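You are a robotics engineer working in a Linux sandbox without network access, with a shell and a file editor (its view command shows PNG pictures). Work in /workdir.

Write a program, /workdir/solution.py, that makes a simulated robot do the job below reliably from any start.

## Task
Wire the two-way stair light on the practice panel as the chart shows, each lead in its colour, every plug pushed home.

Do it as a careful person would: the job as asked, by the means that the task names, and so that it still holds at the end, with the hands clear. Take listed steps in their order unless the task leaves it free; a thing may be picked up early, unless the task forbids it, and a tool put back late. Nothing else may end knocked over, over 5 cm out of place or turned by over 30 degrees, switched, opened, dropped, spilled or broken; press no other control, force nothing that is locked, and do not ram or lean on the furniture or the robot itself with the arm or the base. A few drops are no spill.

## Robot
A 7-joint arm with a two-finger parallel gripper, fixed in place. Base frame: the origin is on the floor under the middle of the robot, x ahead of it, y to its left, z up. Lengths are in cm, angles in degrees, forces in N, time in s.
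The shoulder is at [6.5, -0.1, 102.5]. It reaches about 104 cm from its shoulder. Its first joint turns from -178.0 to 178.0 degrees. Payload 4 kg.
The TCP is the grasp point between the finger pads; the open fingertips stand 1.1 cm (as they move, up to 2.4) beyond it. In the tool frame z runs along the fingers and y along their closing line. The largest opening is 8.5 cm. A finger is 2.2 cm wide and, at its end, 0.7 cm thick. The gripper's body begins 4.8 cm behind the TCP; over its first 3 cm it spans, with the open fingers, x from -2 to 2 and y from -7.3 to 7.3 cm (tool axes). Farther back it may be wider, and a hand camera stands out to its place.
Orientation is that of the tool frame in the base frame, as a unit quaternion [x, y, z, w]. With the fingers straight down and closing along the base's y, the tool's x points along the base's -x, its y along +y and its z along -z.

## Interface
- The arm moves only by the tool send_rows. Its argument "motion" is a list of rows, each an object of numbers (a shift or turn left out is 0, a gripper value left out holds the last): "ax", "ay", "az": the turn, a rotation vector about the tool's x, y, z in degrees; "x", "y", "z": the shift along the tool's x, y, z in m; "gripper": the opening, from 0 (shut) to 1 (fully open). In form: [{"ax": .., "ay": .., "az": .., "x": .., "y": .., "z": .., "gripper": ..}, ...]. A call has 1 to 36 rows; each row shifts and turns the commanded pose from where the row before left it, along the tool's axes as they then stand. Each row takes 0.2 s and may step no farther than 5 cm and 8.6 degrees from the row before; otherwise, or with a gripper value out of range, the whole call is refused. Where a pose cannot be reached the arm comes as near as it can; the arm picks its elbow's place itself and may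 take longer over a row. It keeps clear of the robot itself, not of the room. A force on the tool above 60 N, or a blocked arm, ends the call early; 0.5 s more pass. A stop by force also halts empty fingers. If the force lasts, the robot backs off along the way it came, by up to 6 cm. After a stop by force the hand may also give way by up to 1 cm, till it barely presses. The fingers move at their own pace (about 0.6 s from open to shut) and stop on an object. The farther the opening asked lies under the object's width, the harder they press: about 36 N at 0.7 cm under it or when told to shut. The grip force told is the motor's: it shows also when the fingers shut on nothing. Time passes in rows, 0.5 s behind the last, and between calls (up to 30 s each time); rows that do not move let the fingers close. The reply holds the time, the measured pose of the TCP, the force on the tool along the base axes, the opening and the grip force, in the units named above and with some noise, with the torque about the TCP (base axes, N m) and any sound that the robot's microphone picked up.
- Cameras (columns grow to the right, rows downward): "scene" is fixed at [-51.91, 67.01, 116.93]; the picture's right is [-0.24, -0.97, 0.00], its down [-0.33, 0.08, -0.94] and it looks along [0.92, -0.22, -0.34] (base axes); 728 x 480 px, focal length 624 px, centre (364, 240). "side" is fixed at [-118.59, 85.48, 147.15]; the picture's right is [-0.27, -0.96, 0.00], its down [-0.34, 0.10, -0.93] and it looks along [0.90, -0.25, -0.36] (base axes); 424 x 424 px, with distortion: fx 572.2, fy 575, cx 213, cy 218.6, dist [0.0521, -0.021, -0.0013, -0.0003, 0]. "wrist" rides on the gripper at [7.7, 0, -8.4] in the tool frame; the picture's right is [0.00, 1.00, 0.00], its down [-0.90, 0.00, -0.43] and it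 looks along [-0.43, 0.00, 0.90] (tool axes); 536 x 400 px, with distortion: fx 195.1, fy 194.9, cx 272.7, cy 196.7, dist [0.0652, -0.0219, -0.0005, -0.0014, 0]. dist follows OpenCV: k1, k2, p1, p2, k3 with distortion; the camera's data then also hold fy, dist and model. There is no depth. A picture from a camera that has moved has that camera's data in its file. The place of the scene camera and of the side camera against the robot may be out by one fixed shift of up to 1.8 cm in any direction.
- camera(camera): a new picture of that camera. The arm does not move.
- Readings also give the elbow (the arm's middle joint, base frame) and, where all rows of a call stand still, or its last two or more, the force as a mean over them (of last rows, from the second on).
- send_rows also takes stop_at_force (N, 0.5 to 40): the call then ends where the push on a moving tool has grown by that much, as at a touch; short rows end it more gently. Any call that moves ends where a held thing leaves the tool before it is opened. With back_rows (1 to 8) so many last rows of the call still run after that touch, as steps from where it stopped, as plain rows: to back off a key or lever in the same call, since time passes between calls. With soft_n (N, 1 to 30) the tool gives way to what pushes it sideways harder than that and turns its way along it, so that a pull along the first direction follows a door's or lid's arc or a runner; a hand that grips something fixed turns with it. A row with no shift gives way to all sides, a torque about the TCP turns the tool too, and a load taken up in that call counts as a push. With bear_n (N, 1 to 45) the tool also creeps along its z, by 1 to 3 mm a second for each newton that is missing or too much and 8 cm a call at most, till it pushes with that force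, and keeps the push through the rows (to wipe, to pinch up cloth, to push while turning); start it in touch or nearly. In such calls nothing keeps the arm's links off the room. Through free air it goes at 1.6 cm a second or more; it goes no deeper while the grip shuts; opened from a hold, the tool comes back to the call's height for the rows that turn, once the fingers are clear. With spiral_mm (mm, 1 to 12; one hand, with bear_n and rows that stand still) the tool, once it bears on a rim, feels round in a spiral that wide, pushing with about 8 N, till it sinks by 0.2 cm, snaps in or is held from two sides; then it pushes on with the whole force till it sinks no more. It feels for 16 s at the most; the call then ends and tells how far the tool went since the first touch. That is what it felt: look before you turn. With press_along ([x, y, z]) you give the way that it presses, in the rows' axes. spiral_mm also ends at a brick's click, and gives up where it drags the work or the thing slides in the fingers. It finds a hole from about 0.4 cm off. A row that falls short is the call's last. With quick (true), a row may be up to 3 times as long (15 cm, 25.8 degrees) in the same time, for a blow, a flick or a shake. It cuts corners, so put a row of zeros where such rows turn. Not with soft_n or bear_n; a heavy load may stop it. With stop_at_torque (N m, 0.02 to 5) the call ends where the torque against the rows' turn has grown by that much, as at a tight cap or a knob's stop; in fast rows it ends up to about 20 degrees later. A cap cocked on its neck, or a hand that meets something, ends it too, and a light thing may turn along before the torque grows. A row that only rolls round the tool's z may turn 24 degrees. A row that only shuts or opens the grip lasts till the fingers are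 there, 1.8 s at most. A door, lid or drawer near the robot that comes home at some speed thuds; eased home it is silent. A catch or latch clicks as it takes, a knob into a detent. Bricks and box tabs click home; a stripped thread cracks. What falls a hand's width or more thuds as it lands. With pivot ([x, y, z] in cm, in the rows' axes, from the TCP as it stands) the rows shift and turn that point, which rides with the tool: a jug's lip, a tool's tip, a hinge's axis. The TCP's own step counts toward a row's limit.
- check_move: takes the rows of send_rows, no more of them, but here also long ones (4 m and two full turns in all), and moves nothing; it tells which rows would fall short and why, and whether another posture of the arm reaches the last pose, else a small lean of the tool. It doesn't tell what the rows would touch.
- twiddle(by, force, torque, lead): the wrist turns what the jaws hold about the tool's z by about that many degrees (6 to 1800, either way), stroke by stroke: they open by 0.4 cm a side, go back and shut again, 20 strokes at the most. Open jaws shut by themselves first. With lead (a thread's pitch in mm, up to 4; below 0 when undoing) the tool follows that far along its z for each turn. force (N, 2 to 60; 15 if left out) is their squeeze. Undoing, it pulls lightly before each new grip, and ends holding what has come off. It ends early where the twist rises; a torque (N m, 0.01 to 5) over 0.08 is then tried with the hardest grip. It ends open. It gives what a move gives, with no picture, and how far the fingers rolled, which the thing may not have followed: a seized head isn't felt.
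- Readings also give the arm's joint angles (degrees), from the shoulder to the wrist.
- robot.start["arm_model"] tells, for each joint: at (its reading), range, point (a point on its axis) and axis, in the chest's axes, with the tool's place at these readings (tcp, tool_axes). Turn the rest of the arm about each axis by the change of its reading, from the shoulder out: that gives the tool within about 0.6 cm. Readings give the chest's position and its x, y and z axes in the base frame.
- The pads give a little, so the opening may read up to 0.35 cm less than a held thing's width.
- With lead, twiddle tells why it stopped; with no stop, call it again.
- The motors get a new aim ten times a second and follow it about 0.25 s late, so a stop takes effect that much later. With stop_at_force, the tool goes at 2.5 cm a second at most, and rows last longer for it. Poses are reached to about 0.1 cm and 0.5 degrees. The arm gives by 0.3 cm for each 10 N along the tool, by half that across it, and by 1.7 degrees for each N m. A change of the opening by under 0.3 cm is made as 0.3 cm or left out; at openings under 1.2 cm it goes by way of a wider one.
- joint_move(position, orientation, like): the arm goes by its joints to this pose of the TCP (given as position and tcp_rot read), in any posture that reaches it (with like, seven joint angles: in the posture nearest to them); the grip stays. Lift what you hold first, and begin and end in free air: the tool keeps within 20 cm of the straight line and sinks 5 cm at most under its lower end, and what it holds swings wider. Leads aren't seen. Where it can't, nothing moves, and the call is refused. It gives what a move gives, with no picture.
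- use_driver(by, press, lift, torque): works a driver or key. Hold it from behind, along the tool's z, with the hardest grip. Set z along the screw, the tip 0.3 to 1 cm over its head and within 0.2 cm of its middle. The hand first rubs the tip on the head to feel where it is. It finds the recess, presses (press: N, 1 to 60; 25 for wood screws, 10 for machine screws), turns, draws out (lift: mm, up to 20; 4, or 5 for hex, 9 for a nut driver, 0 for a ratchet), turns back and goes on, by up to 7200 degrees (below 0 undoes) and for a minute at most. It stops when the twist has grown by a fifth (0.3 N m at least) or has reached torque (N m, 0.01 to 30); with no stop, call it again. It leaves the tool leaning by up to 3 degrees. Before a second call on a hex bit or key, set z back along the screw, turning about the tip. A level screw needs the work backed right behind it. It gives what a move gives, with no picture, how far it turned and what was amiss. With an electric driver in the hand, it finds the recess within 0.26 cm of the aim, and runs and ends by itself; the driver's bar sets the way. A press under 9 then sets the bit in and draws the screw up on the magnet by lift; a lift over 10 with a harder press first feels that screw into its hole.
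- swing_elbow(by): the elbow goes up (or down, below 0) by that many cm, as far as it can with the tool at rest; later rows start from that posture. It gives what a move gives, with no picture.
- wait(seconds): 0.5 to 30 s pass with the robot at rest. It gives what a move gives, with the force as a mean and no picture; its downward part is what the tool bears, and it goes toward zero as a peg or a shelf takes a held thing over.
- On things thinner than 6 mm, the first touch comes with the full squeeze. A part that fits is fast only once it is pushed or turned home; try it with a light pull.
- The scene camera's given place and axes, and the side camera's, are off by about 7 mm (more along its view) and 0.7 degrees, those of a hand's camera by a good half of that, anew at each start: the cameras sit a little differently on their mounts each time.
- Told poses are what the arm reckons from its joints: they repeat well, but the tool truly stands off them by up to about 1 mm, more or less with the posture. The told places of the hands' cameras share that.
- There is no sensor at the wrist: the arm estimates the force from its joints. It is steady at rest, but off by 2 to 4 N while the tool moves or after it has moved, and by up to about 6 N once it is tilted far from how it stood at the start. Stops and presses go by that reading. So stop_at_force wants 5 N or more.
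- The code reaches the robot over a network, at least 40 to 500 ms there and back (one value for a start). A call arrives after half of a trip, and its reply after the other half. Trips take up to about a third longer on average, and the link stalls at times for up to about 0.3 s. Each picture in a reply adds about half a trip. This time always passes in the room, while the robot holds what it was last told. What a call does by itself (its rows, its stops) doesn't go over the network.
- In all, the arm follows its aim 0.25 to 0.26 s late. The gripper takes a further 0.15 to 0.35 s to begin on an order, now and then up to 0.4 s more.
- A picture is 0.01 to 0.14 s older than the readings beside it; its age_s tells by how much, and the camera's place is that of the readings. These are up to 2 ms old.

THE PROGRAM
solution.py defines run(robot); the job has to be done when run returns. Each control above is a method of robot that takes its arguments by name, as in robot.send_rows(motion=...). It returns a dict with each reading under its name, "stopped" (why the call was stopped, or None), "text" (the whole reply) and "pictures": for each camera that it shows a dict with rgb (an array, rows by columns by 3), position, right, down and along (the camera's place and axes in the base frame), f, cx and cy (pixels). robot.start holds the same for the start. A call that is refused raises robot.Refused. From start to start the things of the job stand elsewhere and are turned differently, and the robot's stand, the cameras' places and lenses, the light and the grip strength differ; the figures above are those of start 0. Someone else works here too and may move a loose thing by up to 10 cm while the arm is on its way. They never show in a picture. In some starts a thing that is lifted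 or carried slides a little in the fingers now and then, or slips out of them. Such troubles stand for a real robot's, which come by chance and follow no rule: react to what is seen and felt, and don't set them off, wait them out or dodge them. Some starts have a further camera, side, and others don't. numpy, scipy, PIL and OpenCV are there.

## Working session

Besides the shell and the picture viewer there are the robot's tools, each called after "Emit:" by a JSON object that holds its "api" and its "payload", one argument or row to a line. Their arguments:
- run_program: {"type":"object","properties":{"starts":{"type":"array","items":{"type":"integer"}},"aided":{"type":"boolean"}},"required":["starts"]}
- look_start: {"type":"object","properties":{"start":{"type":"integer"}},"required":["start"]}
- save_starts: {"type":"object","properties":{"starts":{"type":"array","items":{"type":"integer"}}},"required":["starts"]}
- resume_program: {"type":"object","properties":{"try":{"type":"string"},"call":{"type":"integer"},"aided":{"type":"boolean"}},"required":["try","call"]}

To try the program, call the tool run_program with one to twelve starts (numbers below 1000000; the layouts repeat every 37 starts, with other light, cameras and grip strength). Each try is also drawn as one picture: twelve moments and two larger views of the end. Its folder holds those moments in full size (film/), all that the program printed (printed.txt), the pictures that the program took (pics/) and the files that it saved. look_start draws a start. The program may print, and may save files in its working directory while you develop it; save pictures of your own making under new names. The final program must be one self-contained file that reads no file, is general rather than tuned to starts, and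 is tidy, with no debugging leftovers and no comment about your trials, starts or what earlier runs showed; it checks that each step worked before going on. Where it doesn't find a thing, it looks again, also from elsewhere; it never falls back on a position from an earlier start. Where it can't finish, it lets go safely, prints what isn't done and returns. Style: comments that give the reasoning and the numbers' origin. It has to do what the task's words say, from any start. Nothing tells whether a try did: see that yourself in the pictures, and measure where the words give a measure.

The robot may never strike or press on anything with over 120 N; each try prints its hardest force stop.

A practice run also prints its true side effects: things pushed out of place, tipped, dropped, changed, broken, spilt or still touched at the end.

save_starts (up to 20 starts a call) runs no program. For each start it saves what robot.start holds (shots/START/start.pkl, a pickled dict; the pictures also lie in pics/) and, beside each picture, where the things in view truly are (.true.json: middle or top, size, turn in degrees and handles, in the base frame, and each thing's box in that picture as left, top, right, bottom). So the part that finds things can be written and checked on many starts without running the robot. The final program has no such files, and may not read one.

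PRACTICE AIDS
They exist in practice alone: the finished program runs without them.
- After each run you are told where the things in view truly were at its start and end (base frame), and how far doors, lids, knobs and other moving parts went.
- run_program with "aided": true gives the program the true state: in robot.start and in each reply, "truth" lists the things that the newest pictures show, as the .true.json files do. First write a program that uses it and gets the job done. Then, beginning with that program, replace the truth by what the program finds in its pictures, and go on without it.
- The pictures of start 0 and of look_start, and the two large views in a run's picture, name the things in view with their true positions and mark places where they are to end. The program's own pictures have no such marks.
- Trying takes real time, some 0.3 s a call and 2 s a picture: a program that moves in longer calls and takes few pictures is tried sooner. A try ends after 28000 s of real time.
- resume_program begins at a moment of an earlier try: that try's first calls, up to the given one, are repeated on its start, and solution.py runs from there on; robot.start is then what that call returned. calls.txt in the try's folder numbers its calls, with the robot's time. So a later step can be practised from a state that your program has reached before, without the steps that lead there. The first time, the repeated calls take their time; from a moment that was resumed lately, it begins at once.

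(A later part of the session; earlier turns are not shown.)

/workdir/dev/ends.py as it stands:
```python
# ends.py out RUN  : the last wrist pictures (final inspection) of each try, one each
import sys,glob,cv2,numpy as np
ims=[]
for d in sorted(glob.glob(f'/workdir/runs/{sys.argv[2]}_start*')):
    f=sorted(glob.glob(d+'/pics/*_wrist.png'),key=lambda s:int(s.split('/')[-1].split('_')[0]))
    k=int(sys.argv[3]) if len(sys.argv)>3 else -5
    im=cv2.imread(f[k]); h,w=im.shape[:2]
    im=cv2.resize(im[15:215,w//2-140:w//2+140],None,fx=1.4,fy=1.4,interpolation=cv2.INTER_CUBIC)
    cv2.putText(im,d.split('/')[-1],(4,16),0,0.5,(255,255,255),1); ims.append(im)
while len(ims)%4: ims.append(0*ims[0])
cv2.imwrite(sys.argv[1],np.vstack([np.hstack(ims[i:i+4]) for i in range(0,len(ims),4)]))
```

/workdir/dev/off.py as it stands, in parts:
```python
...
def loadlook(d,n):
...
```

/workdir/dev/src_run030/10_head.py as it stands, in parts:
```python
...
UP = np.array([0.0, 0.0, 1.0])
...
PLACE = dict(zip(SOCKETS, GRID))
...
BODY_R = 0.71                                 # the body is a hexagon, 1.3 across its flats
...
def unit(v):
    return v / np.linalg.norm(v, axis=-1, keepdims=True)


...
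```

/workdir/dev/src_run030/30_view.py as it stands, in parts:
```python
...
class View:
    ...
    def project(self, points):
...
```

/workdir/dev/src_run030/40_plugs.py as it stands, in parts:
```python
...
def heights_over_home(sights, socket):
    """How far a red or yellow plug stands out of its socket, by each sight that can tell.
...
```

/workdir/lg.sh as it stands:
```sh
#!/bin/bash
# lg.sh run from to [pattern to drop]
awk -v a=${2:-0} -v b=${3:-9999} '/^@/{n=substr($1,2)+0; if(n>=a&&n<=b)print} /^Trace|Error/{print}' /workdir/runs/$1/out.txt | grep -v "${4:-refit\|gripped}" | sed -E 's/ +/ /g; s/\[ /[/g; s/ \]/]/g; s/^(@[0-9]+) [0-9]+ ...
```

Emit:
{"api": "run_program", "payload": {
  "starts": [220,221,222,223,224,225,226,227,228,229,230,231]
}}

```text
start 220: the program ran to its end; ended at 1942 s after 1025 calls; force stops 0; side effects: none; picture: runs/030_start220/film.png
truly, at the start (base frame, cm): red patch lead middle [23.6, 48.4, 74.3]; red patch plug middle [15.2, 45.8, 74.6], turned -60.0 degrees; red patch plug middle [17.2, 42.4, 74.6], turned -60.0 degrees; red patch lead middle [29.5, 72.3, 74.3]; red patch plug middle [22.0, 67.6, 74.6], turned -45.0 degrees; red patch plug middle [24.8, 64.8, 74.6], turned -45.0 degrees; red patch lead middle [85.7, 5.6, 74.3]; red patch plug middle [76.9, 4.6, 74.6], turned -71.0 degrees; red patch plug middle [78.2, 0.9, 74.6], turned -71.0 degrees; yellow patch lead middle [32.2, 35.1, 74.3]; yellow patch plug middle [33.3, 27.1, 74.6], turned 17.0 degrees; yellow patch plug middle [37.2, 28.2, 74.6], turned 17.0 degrees; yellow patch lead middle [52.2, 11.6, 74.3]; yellow patch plug middle [47.2, 18.3, 74.6], turned -129.0 degrees; yellow patch plug middle [44.7, 15.2, 74.6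], turned -129.0 degrees; black patch lead middle [35.9, 56.6, 74.3]
truly, at the end (base frame, cm): red patch lead middle [47.7, 40.7, 87.1]; red patch plug middle [49.4, 37.9, 79.2], turned -89.0 degrees; red patch plug middle [44.2, 43.1, 79.2], turned -78.0 degrees; red patch lead middle [50.9, 32.7, 86.7]; red patch plug middle [54.6, 32.7, 79.2], turned -33.0 degrees; red patch plug middle [46.4, 34.9, 79.2], turned -3.0 degrees; red patch lead middle [63.7, 26.3, 86.5]; red patch plug middle [65.1, 22.2, 79.2], turned -42.0 degrees; red patch plug middle [59.8, 27.4, 79.2], turned -23.0 degrees; yellow patch lead middle [53.1, 25.9, 85.2]; yellow patch plug middle [53.9, 21.5, 79.2], turned -34.0 degrees; yellow patch plug middle [48.7, 26.7, 79.2], turned -14.0 degrees; yellow patch lead middle [55.1, 28.4, 86.8]; yellow patch plug middle [51.6, 29.7, 79.2], turned -25.0 degrees; yellow patch plug middle [56.9, 24.5, 79.2], turned -33.0 degrees; black patch lead middle [51.4, 29.9, 86.4]
All 14 plugs are home.

start 221: the program ran to its end; ended at 2161 s after 973 calls; force stops 0; side effects: none; picture: runs/030_start221/film.png
truly, at the start (base frame, cm): red patch lead middle [26.4, 55.2, 74.3]; red patch plug middle [17.7, 53.8, 74.6], turned -68.0 degrees; red patch plug middle [19.2, 50.1, 74.6], turned -68.0 degrees; red patch lead middle [16.3, 67.2, 74.3]; red patch plug middle [10.2, 60.9, 74.6], turned -31.0 degrees; red patch plug middle [13.6, 58.8, 74.6], turned -31.0 degrees; red patch lead middle [86.7, 11.0, 74.3]; red patch plug middle [77.9, 11.4, 74.6], turned -80.0 degrees; red patch plug middle [78.6, 7.4, 74.6], turned -80.0 degrees; yellow patch lead middle [29.7, 34.3, 74.3]; yellow patch plug middle [35.9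, 28.7, 74.6], turned 62.0 degrees; yellow patch plug middle [37.8, 32.3, 74.6], turned 62.0 degrees; yellow patch lead middle [49.2, 18.9, 74.3]; yellow patch plug middle [44.5, 25.7, 74.6], turned -131.0 degrees; yellow patch plug middle [41.9, 22.7, 74.6], turned -131.0 degrees; black patch lead middle [35.6, 54.1, 74.3]
truly, at the end (base frame, cm): red patch lead middle [48.5, 48.6, 86.4]; red patch plug middle [49.4, 45.0, 79.2], turned -45.0 degrees; red patch plug middle [44.2, 50.2, 79.2], turned -50.0 degrees; red patch lead middle [51.0, 42.5, 86.4]; red patch plug middle [54.6, 39.7, 79.2], turned -23.0 degrees; red patch plug middle [46.4, 42.0, 79.2], turned -15.0 degrees; red patch lead middle [63.1, 33.5, 87.2]; red patch plug middle [65.1, 29.3, 79.2], turned -14.0 degrees; red patch plug middle [59.8, 34.5, 79.2], turned 106.0 degrees; yellow patch lead middle [55.2, 35.5, 86.2]; yellow patch plug middle [56.9, 31.5, 79.2], turned -4.0 degrees; yellow patch plug middle [51.6, 36.7, 79.2], turned -4.0 degrees; yellow patch lead middle [53.4, 32.8, 86.2]; yellow patch plug middle [48.7, 33.8, 79.2], turned -92.0 degrees; yellow patch plug middle [53.9, 28.6, 79.2], turned 7.0 degrees; black patch lead middle [48.8, 37.9, 83.9]
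supply N to lamp N: the fingers did not close on the plug alone
lamp E to supply E: the pin does not find the hole
All 14 plugs are home.

start 222: the program ran to its end; ended at 1958 s after 1042 calls; force stops 0; side effects: none; picture: runs/030_start222/film.png
truly, at the start (base frame, cm): red patch lead middle [15.4, 66.3, 74.3]; red patch plug middle [9.6, 59.7, 74.6], turned -28.0 degrees; red patch plug middle [13.1, 57.8, 74.6], turned -28.0 degrees; red patch lead middle [18.3, 78.5, 74.3]; red patch plug middle [9.5, 78.6, 74.6], turned -78.0 degrees; red patch plug middle [10.4, 74.7, 74.6], turned -78.0 degrees; red patch lead middle [74.5, 22.3, 74.3]; red patch plug middle [66.0, 19.7, 74.6], turned -60.0 degrees; red patch plug middle [68.0, 16.3, 74.6], turned -60.0 degrees; yellow patch lead middle [16.4, 48.6, 74.3]; yellow patch plug middle [23.5, 44.2, 74.6], turned 72.0 degrees; yellow patch plug middle [24.7, 48.0, 74.6], turned 72.0 degrees; yellow patch lead middle [35.9, 30.6, 74.3]; yellow patch plug middle [32.7, 38.2, 74.6], turned -143.0 degrees; yellow patch plug middle [29.5, 35.8, 74.6], turned -143.0 degrees; black patch lead middle [30.9, 68.4, 74.3]
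truly, at the end (base frame, cm): red patch lead middle [41.5, 55.6, 87.2]; red patch plug middle [37.1, 57.3, 79.2], turned -85.0 degrees; red patch plug middle [42.3, 52.0, 79.2], turned -61.0 degrees; red patch lead middle [44.3, 50.2, 85.8]; red patch plug middle [47.5, 46.8, 79.2], turned -41.0 degrees; red patch plug middle [39.3, 49.1, 79.2], turned -54.0 degrees; red patch lead middle [57.1, 41.2, 86.6]; red patch plug middle [52.8, 41.6, 79.2], turned -114.0 degrees; red patch plug middle [58.0, 36.3, 79.2], turned -15.0 degrees; yellow patch lead middle [48.5, 42.2, 86.8]; yellow patch plug middle [44.6, 43.8, 79.2], turned -64.0 degrees; yellow patch plug middle [49.8, 38.6, 79.2], turned -72.0 degrees; yellow patch lead middle [46.6, 40.0, 85.9]; yellow patch plug middle [41.6, 40.9, 79.2], turned -85.0 degrees; yellow patch plug middle [46.8, 35.6, 79.2], turned -13.0 degrees; black patch lead middle [43.4, 44.9, 83.8]
supply N to lamp N: the arm was stopped: it fell short
supply N to lamp N: the plug did not snap home
All 14 plugs are home.

start 223: the program ran to its end; ended at 1727 s after 906 calls; force stops 0; side effects: none; picture: runs/030_start223/film.png
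truly, at the start (base frame, cm): red patch lead middle [39.2, 62.4, 74.3]; red patch plug middle [33.5, 55.7, 74.6], turned -27.0 degrees; red patch plug middle [37.1, 53.9, 74.6], turned -27.0 degrees; red patch lead middle [27.2, 62.8, 74.3]; red patch plug middle [19.7, 58.1, 74.6], turned -44.0 degrees; red patch plug middle [22.6, 55.3, 74.6], turned -44.0 degrees; red patch lead middle [80.4, 5.4, 74.3]; red patch plug middle [72.7, 1.1, 74.6], turned -48.0 degrees; red patch plug middle [75.3, -1.8, 74.6], turned -48.0 degrees; yellow patch lead middle [42.1, 34.3, 74.3]; yellow patch plug middle [46.2, 27.1, 74.6], turned 44.0 degrees; yellow patch plug middle [49.1, 29.9, 74.6], turned 44.0 degrees; yellow patch lead middle [64.4, 12.6, 74.3]; yellow patch plug middle [57.9, 17.8, 74.6], turned -115.0 degrees; yellow patch plug middle [56.2, 14.2, 74.6], turned -115.0 degrees; black patch lead middle [47.6, 51.0, 74.3]
truly, at the end (base frame, cm): red patch lead middle [58.8, 44.8, 87.4]; red patch plug middle [54.7, 46.7, 79.2], turned -81.0 degrees; red patch plug middle [60.0, 41.4, 79.2], turned -41.0 degrees; red patch lead middle [61.9, 39.4, 86.0]; red patch plug middle [65.2, 36.2, 79.2], turned -23.0 degrees; red patch plug middle [57.0, 38.5, 79.2], turned -47.0 degrees; red patch lead middle [71.8, 30.7, 81.4]; red patch plug middle [75.7, 25.8, 79.2], turned -48.0 degrees; red patch plug middle [70.4, 31.0, 79.2], turned -122.0 degrees; yellow patch lead middle [64.6, 30.3, 84.0]; yellow patch plug middle [59.3, 30.2, 79.2], turned -36.0 degrees; yellow patch plug middle [64.5, 25.0, 79.2], turned -38.0 degrees; yellow patch lead middle [66.1, 32.0, 86.0]; yellow patch plug middle [67.5, 28.0, 79.2], turned -45.0 degrees; yellow patch plug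 middle [62.2, 33.2, 79.2], turned -48.0 degrees; black patch lead middle [60.2, 34.8, 83.0]
All 14 plugs are home.

start 224: the program ran to its end; ended at 2036 s after 904 calls; force stops 0; side effects: none; picture: runs/030_start224/film.png
truly, at the start (base frame, cm): red patch lead middle [36.8, 62.8, 74.3]; red patch plug middle [28.6, 59.4, 74.6], turned -55.0 degrees; red patch plug middle [30.9, 56.2, 74.6], turned -55.0 degrees; red patch lead middle [41.6, 71.0, 74.3]; red patch plug middle [32.9, 69.6, 74.6], turned -68.0 degrees; red patch plug middle [34.4, 65.9, 74.6], turned -68.0 degrees; red patch lead middle [83.4, 5.9, 74.3]; red patch plug middle [75.4, 2.3, 74.6], turned -53.0 degrees; red patch plug middle [77.8, -0.8, 74.6], turned -53.0 degrees; yellow patch lead middle [36.9, 35.6, 74.3]; yellow patch plug middle [39.5, 27.7, 74.6], turned 32.0 degrees; yellow patch plug middle [42.8, 29.8, 74.6], turned 32.0 degrees; yellow patch lead middle [52.7, 11.5, 74.3]; yellow patch plug middle [51.2, 19.7, 74.6], turned -156.0 degrees; yellow patch plug middle [47.6, 18.1, 74.6], turned -156.0 degrees; black patch lead middle [36.4, 51.1, 74.3]
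truly, at the end (base frame, cm): red patch lead middle [51.7, 46.2, 86.9]; red patch plug middle [47.7, 46.7, 79.2], turned -67.0 degrees; red patch plug middle [52.9, 41.4, 79.2], turned -23.0 degrees; red patch lead middle [54.7, 39.3, 86.2]; red patch plug middle [58.1, 36.2, 79.2], turned -40.0 degrees; red patch plug middle [49.9, 38.5, 79.2], turned -24.0 degrees; red patch lead middle [68.6, 30.5, 85.9]; red patch plug middle [63.4, 31.0, 79.2], turned -39.0 degrees; red patch plug middle [68.6, 25.7, 79.2], turned -43.0 degrees; yellow patch lead middle [56.8, 29.8, 84.6]; yellow patch plug middle [57.4, 25.0, 79.2], turned -35.0 degrees; yellow patch plug middle [52.2, 30.3, 79.2], turned -24.0 degrees; yellow patch lead middle [58.9, 32.1, 86.7]; yellow patch plug middle [55.1, 33.2, 79.2], turned -30.0 degrees; yellow patch plug middle [60.4, 28.0, 79.2], turned -45.0 degrees; black patch lead middle [52.7, 34.9, 83.1]
All 14 plugs are home.

start 225: the program ran to its end; ended at 1695 s after 916 calls; force stops 0; side effects: none; picture: runs/030_start225/film.png
truly, at the start (base frame, cm): red patch lead middle [29.8, 60.6, 74.3]; red patch plug middle [22.4, 55.7, 74.6], turned -43.0 degrees; red patch plug middle [25.3, 53.0, 74.6], turned -43.0 degrees; red patch lead middle [14.3, 69.0, 74.3]; red patch plug middle [10.6, 60.9, 74.6], turned -11.0 degrees; red patch plug middle [14.5, 60.1, 74.6], turned -11.0 degrees; red patch lead middle [69.9, 3.0, 74.3]; red patch plug middle [61.5, 0.1, 74.6], turned -58.0 degrees; red patch plug middle [63.7, -3.3, 74.6], turned -58.0 degrees; yellow patch lead middle [24.4, 35.9, 74.3]; yellow patch plug middle [29.2, 29.4, 74.6], turned 59.0 degrees; yellow patch plug middle [31.2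, 32.8, 74.6], turned 59.0 degrees; yellow patch lead middle [49.0, 12.6, 74.3]; yellow patch plug middle [45.3, 20.1, 74.6], turned -140.0 degrees; yellow patch plug middle [42.3, 17.5, 74.6], turned -140.0 degrees; black patch lead middle [29.2, 49.8, 74.3]
truly, at the end (base frame, cm): red patch lead middle [44.6, 44.6, 87.4]; red patch plug middle [40.6, 46.7, 79.2], turned -89.0 degrees; red patch plug middle [45.8, 41.4, 79.2], turned -70.0 degrees; red patch lead middle [47.5, 39.0, 86.5]; red patch plug middle [51.1, 36.2, 79.2], turned -67.0 degrees; red patch plug middle [42.9, 38.5, 79.2], turned -6.0 degrees; red patch lead middle [60.9, 29.9, 86.9]; red patch plug middle [56.3, 31.0, 79.2], turned -35.0 degrees; red patch plug middle [61.5, 25.7, 79.2], turned -50.0 degrees; yellow patch lead middle [49.6, 29.3, 85.1]; yellow patch plug middle [50.3, 25.0, 79.2], turned 1.0 degrees; yellow patch plug middle [45.1, 30.2, 79.2], turned -6.0 degrees; yellow patch lead middle [50.8, 31.6, 87.0]; yellow patch plug middle [48.1, 33.2, 79.2], turned -21.0 degrees; yellow patch plug middle [53.3, 28.0, 79.2], turned -23.0 degrees; black patch lead middle [44.2, 31.2, 82.8]
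supply N to lamp N: the plug did not snap home
All 14 plugs are home.

start 226: the program ran to its end; ended at 2410 s after 1248 calls; force stops 0; side effects: none; picture: runs/030_start226/film.png
truly, at the start (base frame, cm): red patch lead middle [18.5, 55.0, 74.3]; red patch plug middle [10.6, 51.3, 74.6], turned -52.0 degrees; red patch plug middle [13.1, 48.1, 74.6], turned -52.0 degrees; red patch lead middle [18.3, 69.9, 74.3]; red patch plug middle [14.5, 62.0, 74.6], turned -13.0 degrees; red patch plug middle [18.4, 61.1, 74.6], turned -13.0 degrees; red patch lead middle [74.9, 16.8, 74.3]; red patch plug middle [70.2, 9.4, 74.6], turned -20.0 degrees; red patch plug middle [73.9, 8.1, 74.6], turned -20.0 degrees; yellow patch lead middle [23.4, 38.2, 74.3]; yellow patch plug middle [26.7, 32.0, 74.6], turned 46.0 degrees; yellow patch plug middle [29.5, 34.8, 74.6], turned 46.0 degrees; yellow patch lead middle [48.0, 8.4, 74.3]; yellow patch plug middle [47.8, 16.7, 74.6], turned -165.0 degrees; yellow patch plug middle [44.0, 15.7, 74.6], turned -165.0 degrees; black patch lead middle [28.7, 50.1, 74.3]
truly, at the end (base frame, cm): red patch lead middle [45.5, 41.9, 83.9]; red patch plug middle [45.8, 41.4, 79.2], turned -44.0 degrees; red patch plug middle [40.6, 46.7, 79.2], turned -2.0 degrees; red patch lead middle [48.0, 38.3, 87.3]; red patch plug middle [42.9, 38.5, 79.2], turned -89.0 degrees; red patch plug middle [51.1, 36.2, 79.2], turned -37.0 degrees; red patch lead middle [61.1, 27.4, 81.8]; red patch plug middle [61.5, 25.7, 79.2], turned -15.0 degrees; red patch plug middle [56.3, 31.0, 79.2], turned -15.0 degrees; yellow patch lead middle [48.7, 26.5, 85.6]; yellow patch plug middle [50.3, 25.0, 79.2], turned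 71.0 degrees; yellow patch plug middle [45.1, 30.2, 79.2], turned -4.0 degrees; yellow patch lead middle [51.6, 31.2, 86.4]; yellow patch plug middle [53.3, 28.0, 79.2], turned -95.0 degrees; yellow patch plug middle [48.1, 33.2, 79.2], turned -42.0 degrees; black patch lead middle [48.5, 33.7, 86.2]
fuse IN to supply L: a plug is not quite home
fuse IN to supply L: the plug did not arrive: it slipped out
fuse IN to supply L: something is caught under the plug
switch A 2 to switch B 2: the plug did not snap home
switch A 2 to switch B 2: the plug did not snap home
All 14 plugs are home.

start 227: the program ran to its end; ended at 1844 s after 877 calls; force stops 0; side effects: none; picture: runs/030_start227/film.png
truly, at the start (base frame, cm): red patch lead middle [25.0, 62.1, 74.3]; red patch plug middle [16.2, 60.9, 74.6], turned -69.0 degrees; red patch plug middle [17.7, 57.2, 74.6], turned -69.0 degrees; red patch lead middle [22.9, 82.1, 74.3]; red patch plug middle [17.0, 75.5, 74.6], turned -29.0 degrees; red patch plug middle [20.5, 73.6, 74.6], turned -29.0 degrees; red patch lead middle [73.9, 21.2, 74.3]; red patch plug middle [66.5, 16.4, 74.6], turned -44.0 degrees; red patch plug middle [69.4, 13.6, 74.6], turned -44.0 degrees; yellow patch lead middle [24.9, 43.7, 74.3]; yellow patch plug middle [28.6, 36.2, 74.6], turned 40.0 degrees; yellow patch plug middle [31.6, 38.8, 74.6], turned 40.0 degrees; yellow patch lead middle [51.1, 15.2, 74.3]; yellow patch plug middle [48.2, 23.0, 74.6], turned -145.0 degrees; yellow patch plug middle [44.9, 20.7, 74.6], turned -145.0 degrees; black patch lead middle [35.2, 64.8, 74.3]
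truly, at the end (base frame, cm): red patch lead middle [44.0, 49.9, 86.4]; red patch plug middle [40.6, 53.7, 79.2], turned -29.0 degrees; red patch plug middle [45.8, 48.5, 79.2], turned -56.0 degrees; red patch lead middle [47.5, 45.9, 86.6]; red patch plug middle [51.0, 43.3, 79.2], turned -47.0 degrees; red patch plug middle [42.9, 45.5, 79.2], turned -5.0 degrees; red patch lead middle [60.0, 37.3, 87.1]; red patch plug middle [56.3, 38.0, 79.2], turned -44.0 degrees; red patch plug middle [61.5, 32.8, 79.2], turned -15.0 degrees; yellow patch lead middle [49.2, 33.8, 86.2]; yellow patch plug middle [50.3, 32.1, 79.2], turned -10.0 degrees; yellow patch plug middle [45.1, 37.3, 79.2], turned 65.0 degrees; yellow patch lead middle [51.5, 39.0, 86.8]; yellow patch plug middle [48.1, 40.3, 79.2], turned -19.0 degrees; yellow patch plug middle [53.3, 35.1, 79.2], turned -25.0 degrees; black patch lead middle [48.4, 41.7, 87.6]
switch A 2 to switch B 2: the plug did not snap home
All 14 plugs are home.

start 228: the program ran to its end; ended at 1950 s after 951 calls; force stops 0; side effects: none; picture: runs/030_start228/film.png
truly, at the start (base frame, cm): red patch lead middle [53.1, 25.0, 74.3]; red patch plug middle [46.3, 30.7, 74.6], turned -117.0 degrees; red patch plug middle [44.5, 27.1, 74.6], turned -117.0 degrees; red patch lead middle [44.8, 39.8, 74.3]; red patch plug middle [36.0, 38.9, 74.6], turned -71.0 degrees; red patch plug middle [37.3, 35.1, 74.6], turned -71.0 degrees; red patch lead middle [51.8, -38.8, 74.3]; red patch plug middle [42.9, -39.1, 74.6], turned -70.0 degrees; red patch plug middle [44.2, -42.9, 74.6], turned -70.0 degrees; yellow patch lead middle [37.3, 9.2, 74.3]; yellow patch plug middle [35.9, 1.0, 74.6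], turned 4.0 degrees; yellow patch plug middle [39.9, 1.3, 74.6], turned 4.0 degrees; yellow patch lead middle [43.0, -18.7, 74.3]; yellow patch plug middle [41.2, -10.4, 74.6], turned -145.0 degrees; yellow patch plug middle [37.9, -12.7, 74.6], turned -145.0 degrees; black patch lead middle [61.1, 18.2, 74.3]
truly, at the end (base frame, cm): red patch lead middle [58.1, 5.1, 87.0]; red patch plug middle [56.7, 1.9, 79.2], turned -139.0 degrees; red patch plug middle [56.7, 9.3, 79.2], turned -135.0 degrees; red patch lead middle [54.7, -1.5, 86.8]; red patch plug middle [56.7, -5.5, 79.2], turned -102.0 degrees; red patch plug middle [52.5, 1.9, 79.2], turned -29.0 degrees; red patch lead middle [58.9, -15.9, 86.3]; red patch plug middle [56.7, -20.3, 79.2], turned -80.0 degrees; red patch plug middle [56.7, -12.9, 79.2], turned -69.0 degrees; yellow patch lead middle [49.0, -8.5, 86.3]; yellow patch plug middle [48.3, -12.9, 79.2], turned -104.0 degrees; yellow patch plug middle [48.3, -5.5, 79.2], turned -40.0 degrees; yellow patch lead middle [55.3, -9.4, 86.0]; yellow patch plug middle [52.5, -5.5, 79.2], turned -16.0 degrees; yellow patch plug middle [52.5, -12.9, 79.2], turned -60.0 degrees; black patch lead middle [54.6, -5.5, 86.2]
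supply N to lamp N: the plug did not snap home
All 14 plugs are home.

start 229: the program ran to its end; ended at 1759 s after 1029 calls; force stops 0; side effects: none; picture: runs/030_start229/film.png
truly, at the start (base frame, cm): red patch lead middle [5.6, 59.1, 74.3]; red patch plug middle [-0.3, 52.5, 74.6], turned -29.0 degrees; red patch plug middle [3.2, 50.6, 74.6], turned -29.0 degrees; red patch lead middle [17.1, 71.2, 74.3]; red patch plug middle [8.3, 71.8, 74.6], turned -81.0 degrees; red patch plug middle [8.9, 67.8, 74.6], turned -81.0 degrees; red patch lead middle [75.3, 17.6, 74.3]; red patch plug middle [66.4, 17.9, 74.6], turned -79.0 degrees; red patch plug middle [67.2, 14.0, 74.6], turned -79.0 degrees; yellow patch lead middle [19.0, 36.0, 74.3]; yellow patch plug middle [22.3, 28.4, 74.6], turned 37.0 degrees; yellow patch plug middle [25.5, 30.8, 74.6], turned 37.0 degrees; yellow patch lead middle [35.3, 17.8, 74.3]; yellow patch plug middle [30.9, 24.9, 74.6], turned -134.0 degrees; yellow patch plug middle [28.2, 22.1, 74.6], turned -134.0 degrees; black patch lead middle [22.0, 64.6, 74.3]
truly, at the end (base frame, cm): red patch lead middle [34.0, 48.0, 86.8]; red patch plug middle [35.2, 45.0, 79.2], turned -73.0 degrees; red patch plug middle [30.0, 50.2, 79.2], turned -57.0 degrees; red patch lead middle [36.1, 40.7, 86.5]; red patch plug middle [40.4, 39.7, 79.2], turned -57.0 degrees; red patch plug middle [32.3, 42.0, 79.2], turned 15.0 degrees; red patch lead middle [48.9, 33.5, 87.3]; red patch plug middle [45.7, 34.5, 79.2], turned -17.0 degrees; red patch plug middle [50.9, 29.3, 79.2], turned -5.0 degrees; yellow patch lead middle [40.6, 35.0, 86.7]; yellow patch plug middle [42.7, 31.6, 79.2], turned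 41.0 degrees; yellow patch plug middle [37.5, 36.8, 79.2], turned 6.0 degrees; yellow patch lead middle [38.2, 32.1, 86.9]; yellow patch plug middle [34.5, 33.8, 79.2], turned -95.0 degrees; yellow patch plug middle [39.7, 28.6, 79.2], turned 50.0 degrees; black patch lead middle [36.9, 36.8, 87.8]
All 14 plugs are home.

start 230: the program ran to its end; ended at 1548 s after 863 calls; force stops 0; side effects: none; picture: runs/030_start230/film.png
truly, at the start (base frame, cm): red patch lead middle [29.7, 51.5, 74.3]; red patch plug middle [22.9, 45.9, 74.6], turned -38.0 degrees; red patch plug middle [26.1, 43.4, 74.6], turned -38.0 degrees; red patch lead middle [27.1, 59.3, 74.3]; red patch plug middle [20.2, 53.8, 74.6], turned -39.0 degrees; red patch plug middle [23.3, 51.3, 74.6], turned -39.0 degrees; red patch lead middle [89.9, 15.5, 74.3]; red patch plug middle [86.6, 7.3, 74.6], turned -9.0 degrees; red patch plug middle [90.6, 6.7, 74.6], turned -9.0 degrees; yellow patch lead middle [37.7, 28.3, 74.3]; yellow patch plug middle [41.7, 21.0, 74.6], turned 43.0 degrees; yellow patch plug middle [44.6, 23.7, 74.6], turned 43.0 degrees; yellow patch lead middle [59.2, 6.7, 74.3]; yellow patch plug middle [57.8, 14.9, 74.6], turned -156.0 degrees; yellow patch plug middle [54.1, 13.3, 74.6], turned -156.0 degrees; black patch lead middle [45.3, 59.2, 74.3]
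truly, at the end (base frame, cm): red patch lead middle [54.7, 42.3, 87.2]; red patch plug middle [51.2, 43.1, 79.2], turned 10.0 degrees; red patch plug middle [56.4, 37.9, 79.2], turned -35.0 degrees; red patch lead middle [70.6, 26.7, 86.2]; red patch plug middle [72.1, 22.2, 79.2], turned -41.0 degrees; red patch plug middle [66.9, 27.4, 79.2], turned -45.0 degrees; red patch lead middle [59.1, 32.1, 86.3]; red patch plug middle [61.6, 32.7, 79.2], turned -45.0 degrees; red patch plug middle [53.5, 34.9, 79.2], turned -60.0 degrees; yellow patch lead middle [59.2, 25.6, 86.1]; yellow patch plug middle [61.0, 21.5, 79.2], turned -49.0 degrees; yellow patch plug middle [55.7, 26.7, 79.2], turned -15.0 degrees; yellow patch lead middle [62.8, 28.7, 86.5]; yellow patch plug middle [58.7, 29.7, 79.2], turned -33.0 degrees; yellow patch plug middle [63.9, 24.5, 79.2], turned -44.0 degrees; black patch lead middle [59.2, 30.1, 87.6]
All 14 plugs are home.

start 231: the program ran to its end; ended at 1957 s after 1059 calls; force stops 0; side effects: none; picture: runs/030_start231/film.png
truly, at the start (base frame, cm): red patch lead middle [23.3, 54.8, 74.4]; red patch plug middle [19.9, 47.0, 74.7], turned -10.0 degrees; red patch plug middle [22.9, 45.8, 74.6], turned -13.0 degrees; red patch lead middle [17.9, 56.6, 74.6]; red patch plug middle [9.8, 58.2, 74.9], turned 71.0 degrees; red patch plug middle [9.5, 55.9, 74.7], turned 101.0 degrees; red patch lead middle [79.3, 8.9, 74.3]; red patch plug middle [71.3, 5.3, 74.6], turned -54.0 degrees; red patch plug middle [73.2, 2.6, 74.6], turned -57.0 degrees; yellow patch lead middle [27.9, 24.1, 74.3]; yellow patch plug middle [31.3, 16.6, 74.6], turned 39.0 degrees; yellow patch plug middle [34.5, 19.1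, 74.6], turned 39.0 degrees; yellow patch lead middle [47.2, 8.2, 74.3]; yellow patch plug middle [41.9, 14.6, 74.6], turned -126.0 degrees; yellow patch plug middle [39.5, 11.4, 74.6], turned -126.0 degrees; black patch lead middle [29.4, 42.4, 74.3]
truly, at the end (base frame, cm): red patch lead middle [43.7, 38.5, 87.3]; red patch plug middle [40.6, 39.6, 79.2], turned 1.0 degrees; red patch plug middle [45.8, 34.4, 79.2], turned -4.0 degrees; red patch lead middle [48.0, 31.7, 87.2]; red patch plug middle [42.9, 31.4, 79.2], turned -90.0 degrees; red patch plug middle [51.1, 29.1, 79.2], turned 15.0 degrees; red patch lead middle [54.7, 20.1, 82.3]; red patch plug middle [61.5, 18.7, 79.2], turned 92.0 degrees; red patch plug middle [56.3, 23.9, 79.2], turned -30.0 degrees; yellow patch lead middle [51.4, 24.6, 86.3]; yellow patch plug middle [53.3, 20.9, 79.2], turned -24.0 degrees; yellow patch plug middle [48.1, 26.1, 79.2], turned -15.0 degrees; yellow patch lead middle [49.0, 21.6, 86.0]; yellow patch plug middle [50.3, 18.0, 79.2], turned -104.0 degrees; yellow patch plug middle [45.1, 23.2, 79.2], turned -22.0 degrees; black patch lead middle [44.9, 26.6, 83.6]
switch B C to lamp L: something is caught under the plug
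All 14 plugs are home.
```

```bash
cd /workdir; python dev/ends.py v/a.png 030; for s in 222 225 228 227; do echo == $s; n=$(grep -m1 "did not snap" runs/030_start$s/out.txt | sed -E 's/@([0-9]+).*/\1/'); W=130 bash lg.sh 030_start$s $((n-22)) $((n+45)) 'refit\|gaps\|inspected\|held\|height\|found'; done | cut -c1-125
```

```text
== 222
@898 gripped 1.27 [-0.05 0.04 0.03]
@900 lowered 0.16 [-0.85 0.57 1.4]
@902 pushed [-0.71 -1.98 14.2] 0.57 
@903 pushed [-0.57 0.28 20.8] 0.57 
@904 pushed [-0.71 -0.14 25.4] 0.57 
@905 pushed [-1.27 1.7 31.4] 0.58 
@906 pushed [-1.13 -1.27 35.3] 0.79 
@907 pushed [-0.78 2.05 24.6] 2.00 
@908 pushed [1.77 0.07 4.3] 2.00 
@910 trouble the plug did not snap home False
@927 plan c3.6 b[14.8 0 1.6][0 0 -1] q1.00 a48 d1.1 m0 pick[90 0 48] -> lamp N [16.1 -0.5 5.9] [160 0 48] n5
@935 gripped 1.31 [0.03 0.03 0.1]
@937 lowered 0.64 [-1.2 -1.06 5.1]
@939 pushed [-1.62 -3.61 11] 1.22 
@940 pushed [-1.98 -1.27 17.5] 1.31 
@941 pushed [-1.41 0.28 22.6] 1.36 
@942 pushed [-1.2 3.32 24.5] 1.83 heard: snap
@943 pushed [-0.99 -2.83 26.3] 1.85 heard: snap
@944 pushed [1.98 4.95 6.7] 1.84 heard: snap
== 225
@738 plan c5.5 b[-27.9 -13.8 -3.3][-0.2 -0.98 0] q0.82 a64 d0.5 m0 pick[78 0 -26] -> lamp N [14.8 -2.1 4.8] [90 0 64] n5
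@746 gripped 1.35 [-0.04 -0.02 0.04]
@748 lowered -0.00 [-3.25 1.13 2.3]
@751 trouble the plug did not snap home False
== 228
@792 plan c6.1 b[-25.9 -5.1 -3.3][-0.43 -0.9 0] q0.80 a64 d0.5 m0 pick[65 0 -26] -> lamp N [15.5 -2 4.8] [110 0 64] n6
@804 gripped 1.29 [0.12 0.08 0.1]
@806 lowered 0.68 [-1.4 1.6 -2]
@808 pushed [-0.5 -3 13.9] 1.07 
@809 pushed [-0.5 2.8 20.6] 1.12 
@810 pushed [1.5 0.8 21.4] 1.46 
@811 pushed [-0.6 1.3 23.6] 2.10 
@812 pushed [-2.4 0.3 2.1] 2.11 
@814 trouble the plug did not snap home False
@837 plan c2.9 b[14.8 0 1.6][0 0 -1] q1.00 a48 d1.1 m0 pick[102 0 48] -> lamp N [16.2 -0.2 5.9] [170 0 48] n3
@845 gripped 1.31 [0.04 -0.04 0.02]
@847 lowered 0.46 [0.1 -1.4 6.5]
@848 spiral [-0.03 -0.01 -1.03] None
@849 pushed [-5.2 0.89 9.1] 1.05 
@850 pushed [-3.2 -3.1 19.7] 1.14 
@851 pushed [-0.1 1.1 17.2] 1.53 heard: snap
@852 pushed [-3.2 -1.3 24.6] 1.55 heard: snap
@853 pushed [1.9 2.2 5] 1.56 heard: snap
== 227
@551 plan c8.5 y[-10.5 -12.7 -3.3][1 -0.07 0] q0.88 a64 d0.5 m0 pick[176 0 -26] -> switch A 2 [1.4 -5.8 4.8] [130 0 64] n7
@559 gripped 1.28 [-0.02 0.08 0.08]
@561 lowered 0.62 [0.71 -0.14 7.4]
@563 pushed [1.49 -2.33 13.1] 1.15 
@564 pushed [-0.42 -1.13 19.6] 1.20 
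@565 pushed [-0.78 -0.36 24.2] 1.31 
@566 pushed [-0.71 1.55 25.3] 1.66 
@567 pushed [-1.7 0 30.8] 2.08 
@568 pushed [0.42 2.69 5.7] 2.11 
@570 trouble the plug did not snap home False
@586 plan c2.2 y[0 -4.2 1.6][0 0 -1] q1.00 a48 d1.1 m0 pick[42 0 48] -> switch A 2 [0.5 -5.5 5.9] [110 0 48] n5
@594 gripped 1.31 [-0.02 0.04 0.04]
@596 lowered -0.06 [-0.5 0.35 0.6]
@598 pushed [-1.62 -2.76 13.4] 0.47 
@599 pushed [-0.07 -0.64 19.4] 0.48 
@600 pushed [-0.49 -0.78 25.7] 0.52 
@601 pushed [-1.07 4.03 19.4] 1.06 
@602 pushed [-2.06 2.75 28.6] 1.56 heard: snap
@603 pushed [0.21 1.49 26.3] 1.56 heard: snap
@604 pushed [1.34 2.19 6.5] 1.57 heard: snap
```

View /workdir/v/a.png

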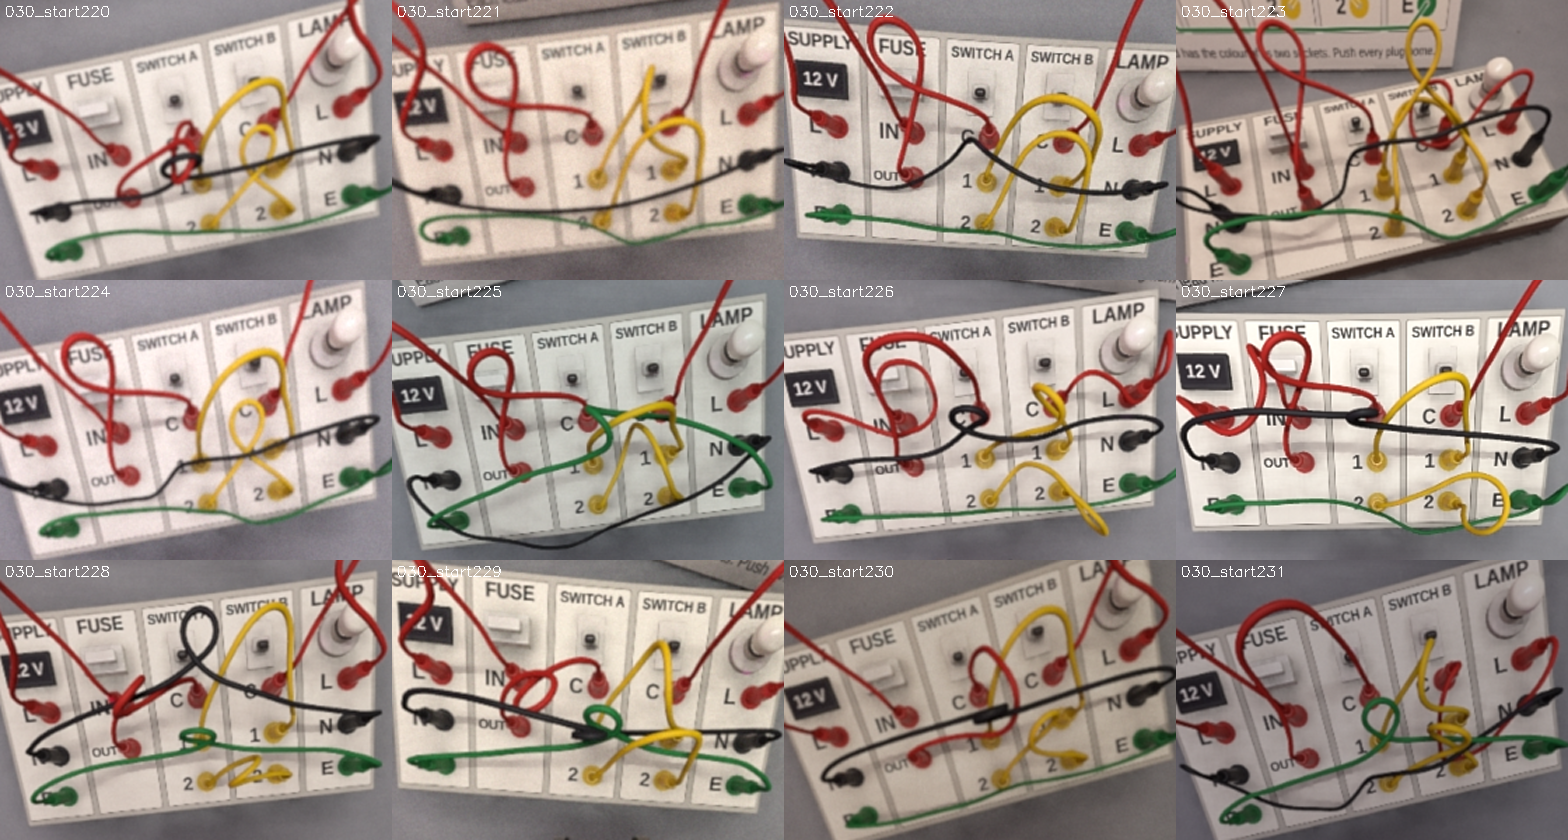

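```bash
cd /workdir; W=150 bash lg.sh 030_start225 746 830 'refit\|gaps\|inspected\|@74[0-9] held\|height'| head -24; echo; W=150 bash lg.sh 030_start226 95 420 'refit\|gaps\|inspected\|held\|gripped' | head -80
```

```text
@746 gripped 1.35 [-0.04 -0.02 0.04]
@748 lowered -0.00 [-3.25 1.13 2.3]
@749 spiral [-0.5 -0.42 -1.98] stopped in row 10: it sank and bears again, or is held from two sides
@751 trouble the plug did not snap home False
@771 found [lamp N] [14.39 -3.05 0] [b[16.1 -17 -2.7][0.57 -0.79 0.24] q0.83]
@797 found [lamp N] [16.05 -17.05 -2.71] [b[15.8 -17.4 -3.3][0.52 -0.85 0] q0.92 | b[8.2 -22.3 -3.3][-1 -0.1 -0] q0.65]
@797 plan c5.7 b[15.8 -17.4 -3.3][0.52 -0.85 0] q0.92 a72 d0.5 m0 pick[121 0 -18] -> lamp N [15.9 -1.8 4.5] [120 0 72] n5
@805 gripped 1.33 [0.01 -0.03 0]
@807 lowered 0.66 [-1.06 2.47 6.5]
@808 spiral [-0.02 0 -1.13] stopped in row 10: it sank and bears again, or is held from two sides
@809 pushed [-0.92 0.78 11.6] 1.13 
@810 pushed [0.56 0.71 21.4] 1.13 
@811 pushed [-0.28 0.14 18.8] 1.61 heard: snap
@812 pushed [-0.28 1.27 26.1] 1.63 heard: snap
@813 pushed [-0.21 -0.35 4.1] 1.64 heard: snap

@111 found [fuse IN | supply L] [-35.31 -14.23 -3.33] [r[-40.8 -1.2 -3.3][0.54 -0.84 0] q0.92 | r[-44.2 -3.3 -3.3][0.54 -0.84 0] q0.92 | r[-39.3 -13.7
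@111 plan c7.0 r[-39.3 -13.7 -3.3][-0.11 -0.99 0] q0.87 a64 d0.5 m0 pick[84 0 -26] -> fuse IN [-6.3 2.3 4.8] [120 0 64] n7
@122 lowered 0.53 [6.01 0.5 6.3]
@124 pushed [-0.99 0.56 10.7] 1.08 
@125 pushed [-1.27 0.28 18] 1.21 
@126 pushed [-0.43 1.41 24.7] 1.21 
@127 pushed [0.78 0.92 24.1] 1.81 heard: snap
@128 pushed [0 0 26.7] 1.82 heard: snap
@129 pushed [1.84 -4.52 7.9] 1.83 heard: snap
@130 pushed [0.49 1.06 3.3] 1.82 heard: snap
@150 found [supply L] [-5.92 -7 -1] [r[-7.3 -9.6 -1.3][-0.15 -0.85 -0.5] q0.94]
@150 plan c1.9 r[-7.3 -9.6 -1.3][-0.15 -0.85 -0.5] q0.94 a64 d1.1 m0 pick[80 0 4] -> supply L [-15.1 2.7 4.8] [80 0 64] n5
@160 lowered 0.59 [4.53 -2.26 -0.2]
@162 pushed [1.56 -3.53 12.8] 0.99 
@163 pushed [-0.28 -0.99 19.5] 0.98 
@164 pushed [1.13 -1.98 25.1] 0.98 
@165 pushed [0.07 -0.49 29.7] 1.02 
@166 pushed [1.13 3.25 27.8] 1.70 heard: snap
@167 pushed [0.85 0.99 27.1] 1.70 heard: snap
@168 pushed [-1.42 2.97 7.1] 1.70 heard: snap
@169 pushed [-0.71 2.97 3.4] 1.69 heard: snap
@242 height fuse IN [0.65 0.65 0.65 0.65 0.65]
@242 trouble a plug is not quite home False
@264 found [fuse IN] [-7.4 4.2 0] []
@264 plan c4.1 r[-7.4 4.2 1.6][0 0 -1] q1.00 a64 d0.5 m0 pick[54 0 64] -> fuse IN [-6.3 2.3 5.3] [120 0 64] n5
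@275 trouble the plug did not arrive: it slipped out False
@295 found [fuse IN] [-6.37 2.39 0] [r[-7.5 4.4 1.2][-0.02 -0.02 -1] q0.58]
@295 plan c4.0 r[-7.4 4.2 1.6][0 0 -1] q1.00 a48 d1.1 m0 pick[78 0 48] -> fuse IN [-6.2 3.5 5.9] [150 0 48] n5
@305 lowered -0.25 [2.97 -0.99 -2.2]
@309 lowered -0.28 [4.38 -0.99 -2.4]
@311 pushed [0.36 -2.33 11.8] 0.53 heard: pop
@312 pushed [-0.78 0.21 14.6] 0.81 heard: pop
@313 pushed [-0.99 0.28 25] 0.83 heard: pop
@314 pushed [-0.71 1.27 24.5] 1.27 heard: pop
@315 pushed [-2.19 0.07 34.3] 1.43 heard: popheard: snap
@316 pushed [-0.07 0.92 27.7] 1.44 heard: popheard: snap
@317 pushed [1.34 0.5 7] 1.44 heard: popheard: snap
@320 trouble something is caught under the plug False
@337 found [fuse IN] [-6.08 3.15 0] [r[-8.2 6.1 1.5][0.3 -0.72 -0.63] q0.78]
@337 plan c5.0 r[-8.2 6.1 1.5][0.3 -0.72 -0.63] q0.78 a105 d0.5 m0 pick[105 -9 55] -> None [-3 -12 -0.6] [135 0 45] n4
@368 found [fuse IN] [-3.98 -10.9 -2.31] [r[-6.2 -9 -1.8][0.44 -0.64 -0.64] q0.98]
@368 plan c3.5 r[-6.2 -9 -1.8][0.44 -0.64 -0.64] q0.98 a48 d0.8 m0 pick[89 -35 9] -> fuse IN [-7.4 2.5 5.4] [90 0 48] n5
@378 lowered 0.48 [4.31 -0.49 1.9]
@379 spiral [0.08 0.12 -1.09] None
@380 pushed [2.34 -5.73 10.9] 1.11 
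@381 pushed [0.5 -3.46 16.2] 1.15 
@382 pushed [0 -0.42 18.1] 1.57 heard: snap
@383 pushed [0.42 -0.99 25.4] 1.57 heard: snap
@384 pushed [0.42 2.83 7.1] 1.58 heard: snap
@385 pushed [0.07 1.63 4.6] 1.57 heard: snap
```

```bash
cd /workdir/dev; ls ../runs/030_start226 | grep look | tr '\n' ' ' | cut -c1-200; cat > t13.py <<'E'
from off import *
job,vs,L=loadlook('030_start226',int(sys.argv[1]))
ims=[]
for v in vs:
    c=v.project(PLACE['fuse IN']+2.5*UP).astype(int)
    im=v.rgb[c[1]-25:c[1]+25,c[0]-25:c[0]+25,::-1]
    im=cv2.resize(im,None,fx=5,fy=5,interpolation=cv2.INTER_CUBIC)
    near=unit((v.p-PLACE['fuse IN'])*[1,1,0])
    for h in (0,0.65):
        q=(v.project(PLACE['fuse IN']+BODY_R*near+(2.84+h)*UP)-c+25.5)*5
        cv2.circle(im,tuple(q.astype(int).tolist()),2,(255,255,0),-1)
    cv2.putText(im,str(np.round(heights_over_home([v],'fuse IN'),2)),(3,14),0,0.5,(0,0,0),1)
    ims.append(im)
cv2.imwrite('/workdir/v/a.png',np.hstack(ims))
E
python t13.py $(ls ../runs/030_start226 | grep look | sed 's/look//; s/.pkl//' | awk '$1>170 && $1<240' | head -1)
```

```text
look083.pkl look1013.pkl look1053.pkl look1082.pkl look111.pkl look1132.pkl look1169.pkl look1206.pkl look1245.pkl look150.pkl look198.pkl look264.pkl look295.pkl look337.pkl look368.pkl look408.pkl l
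```

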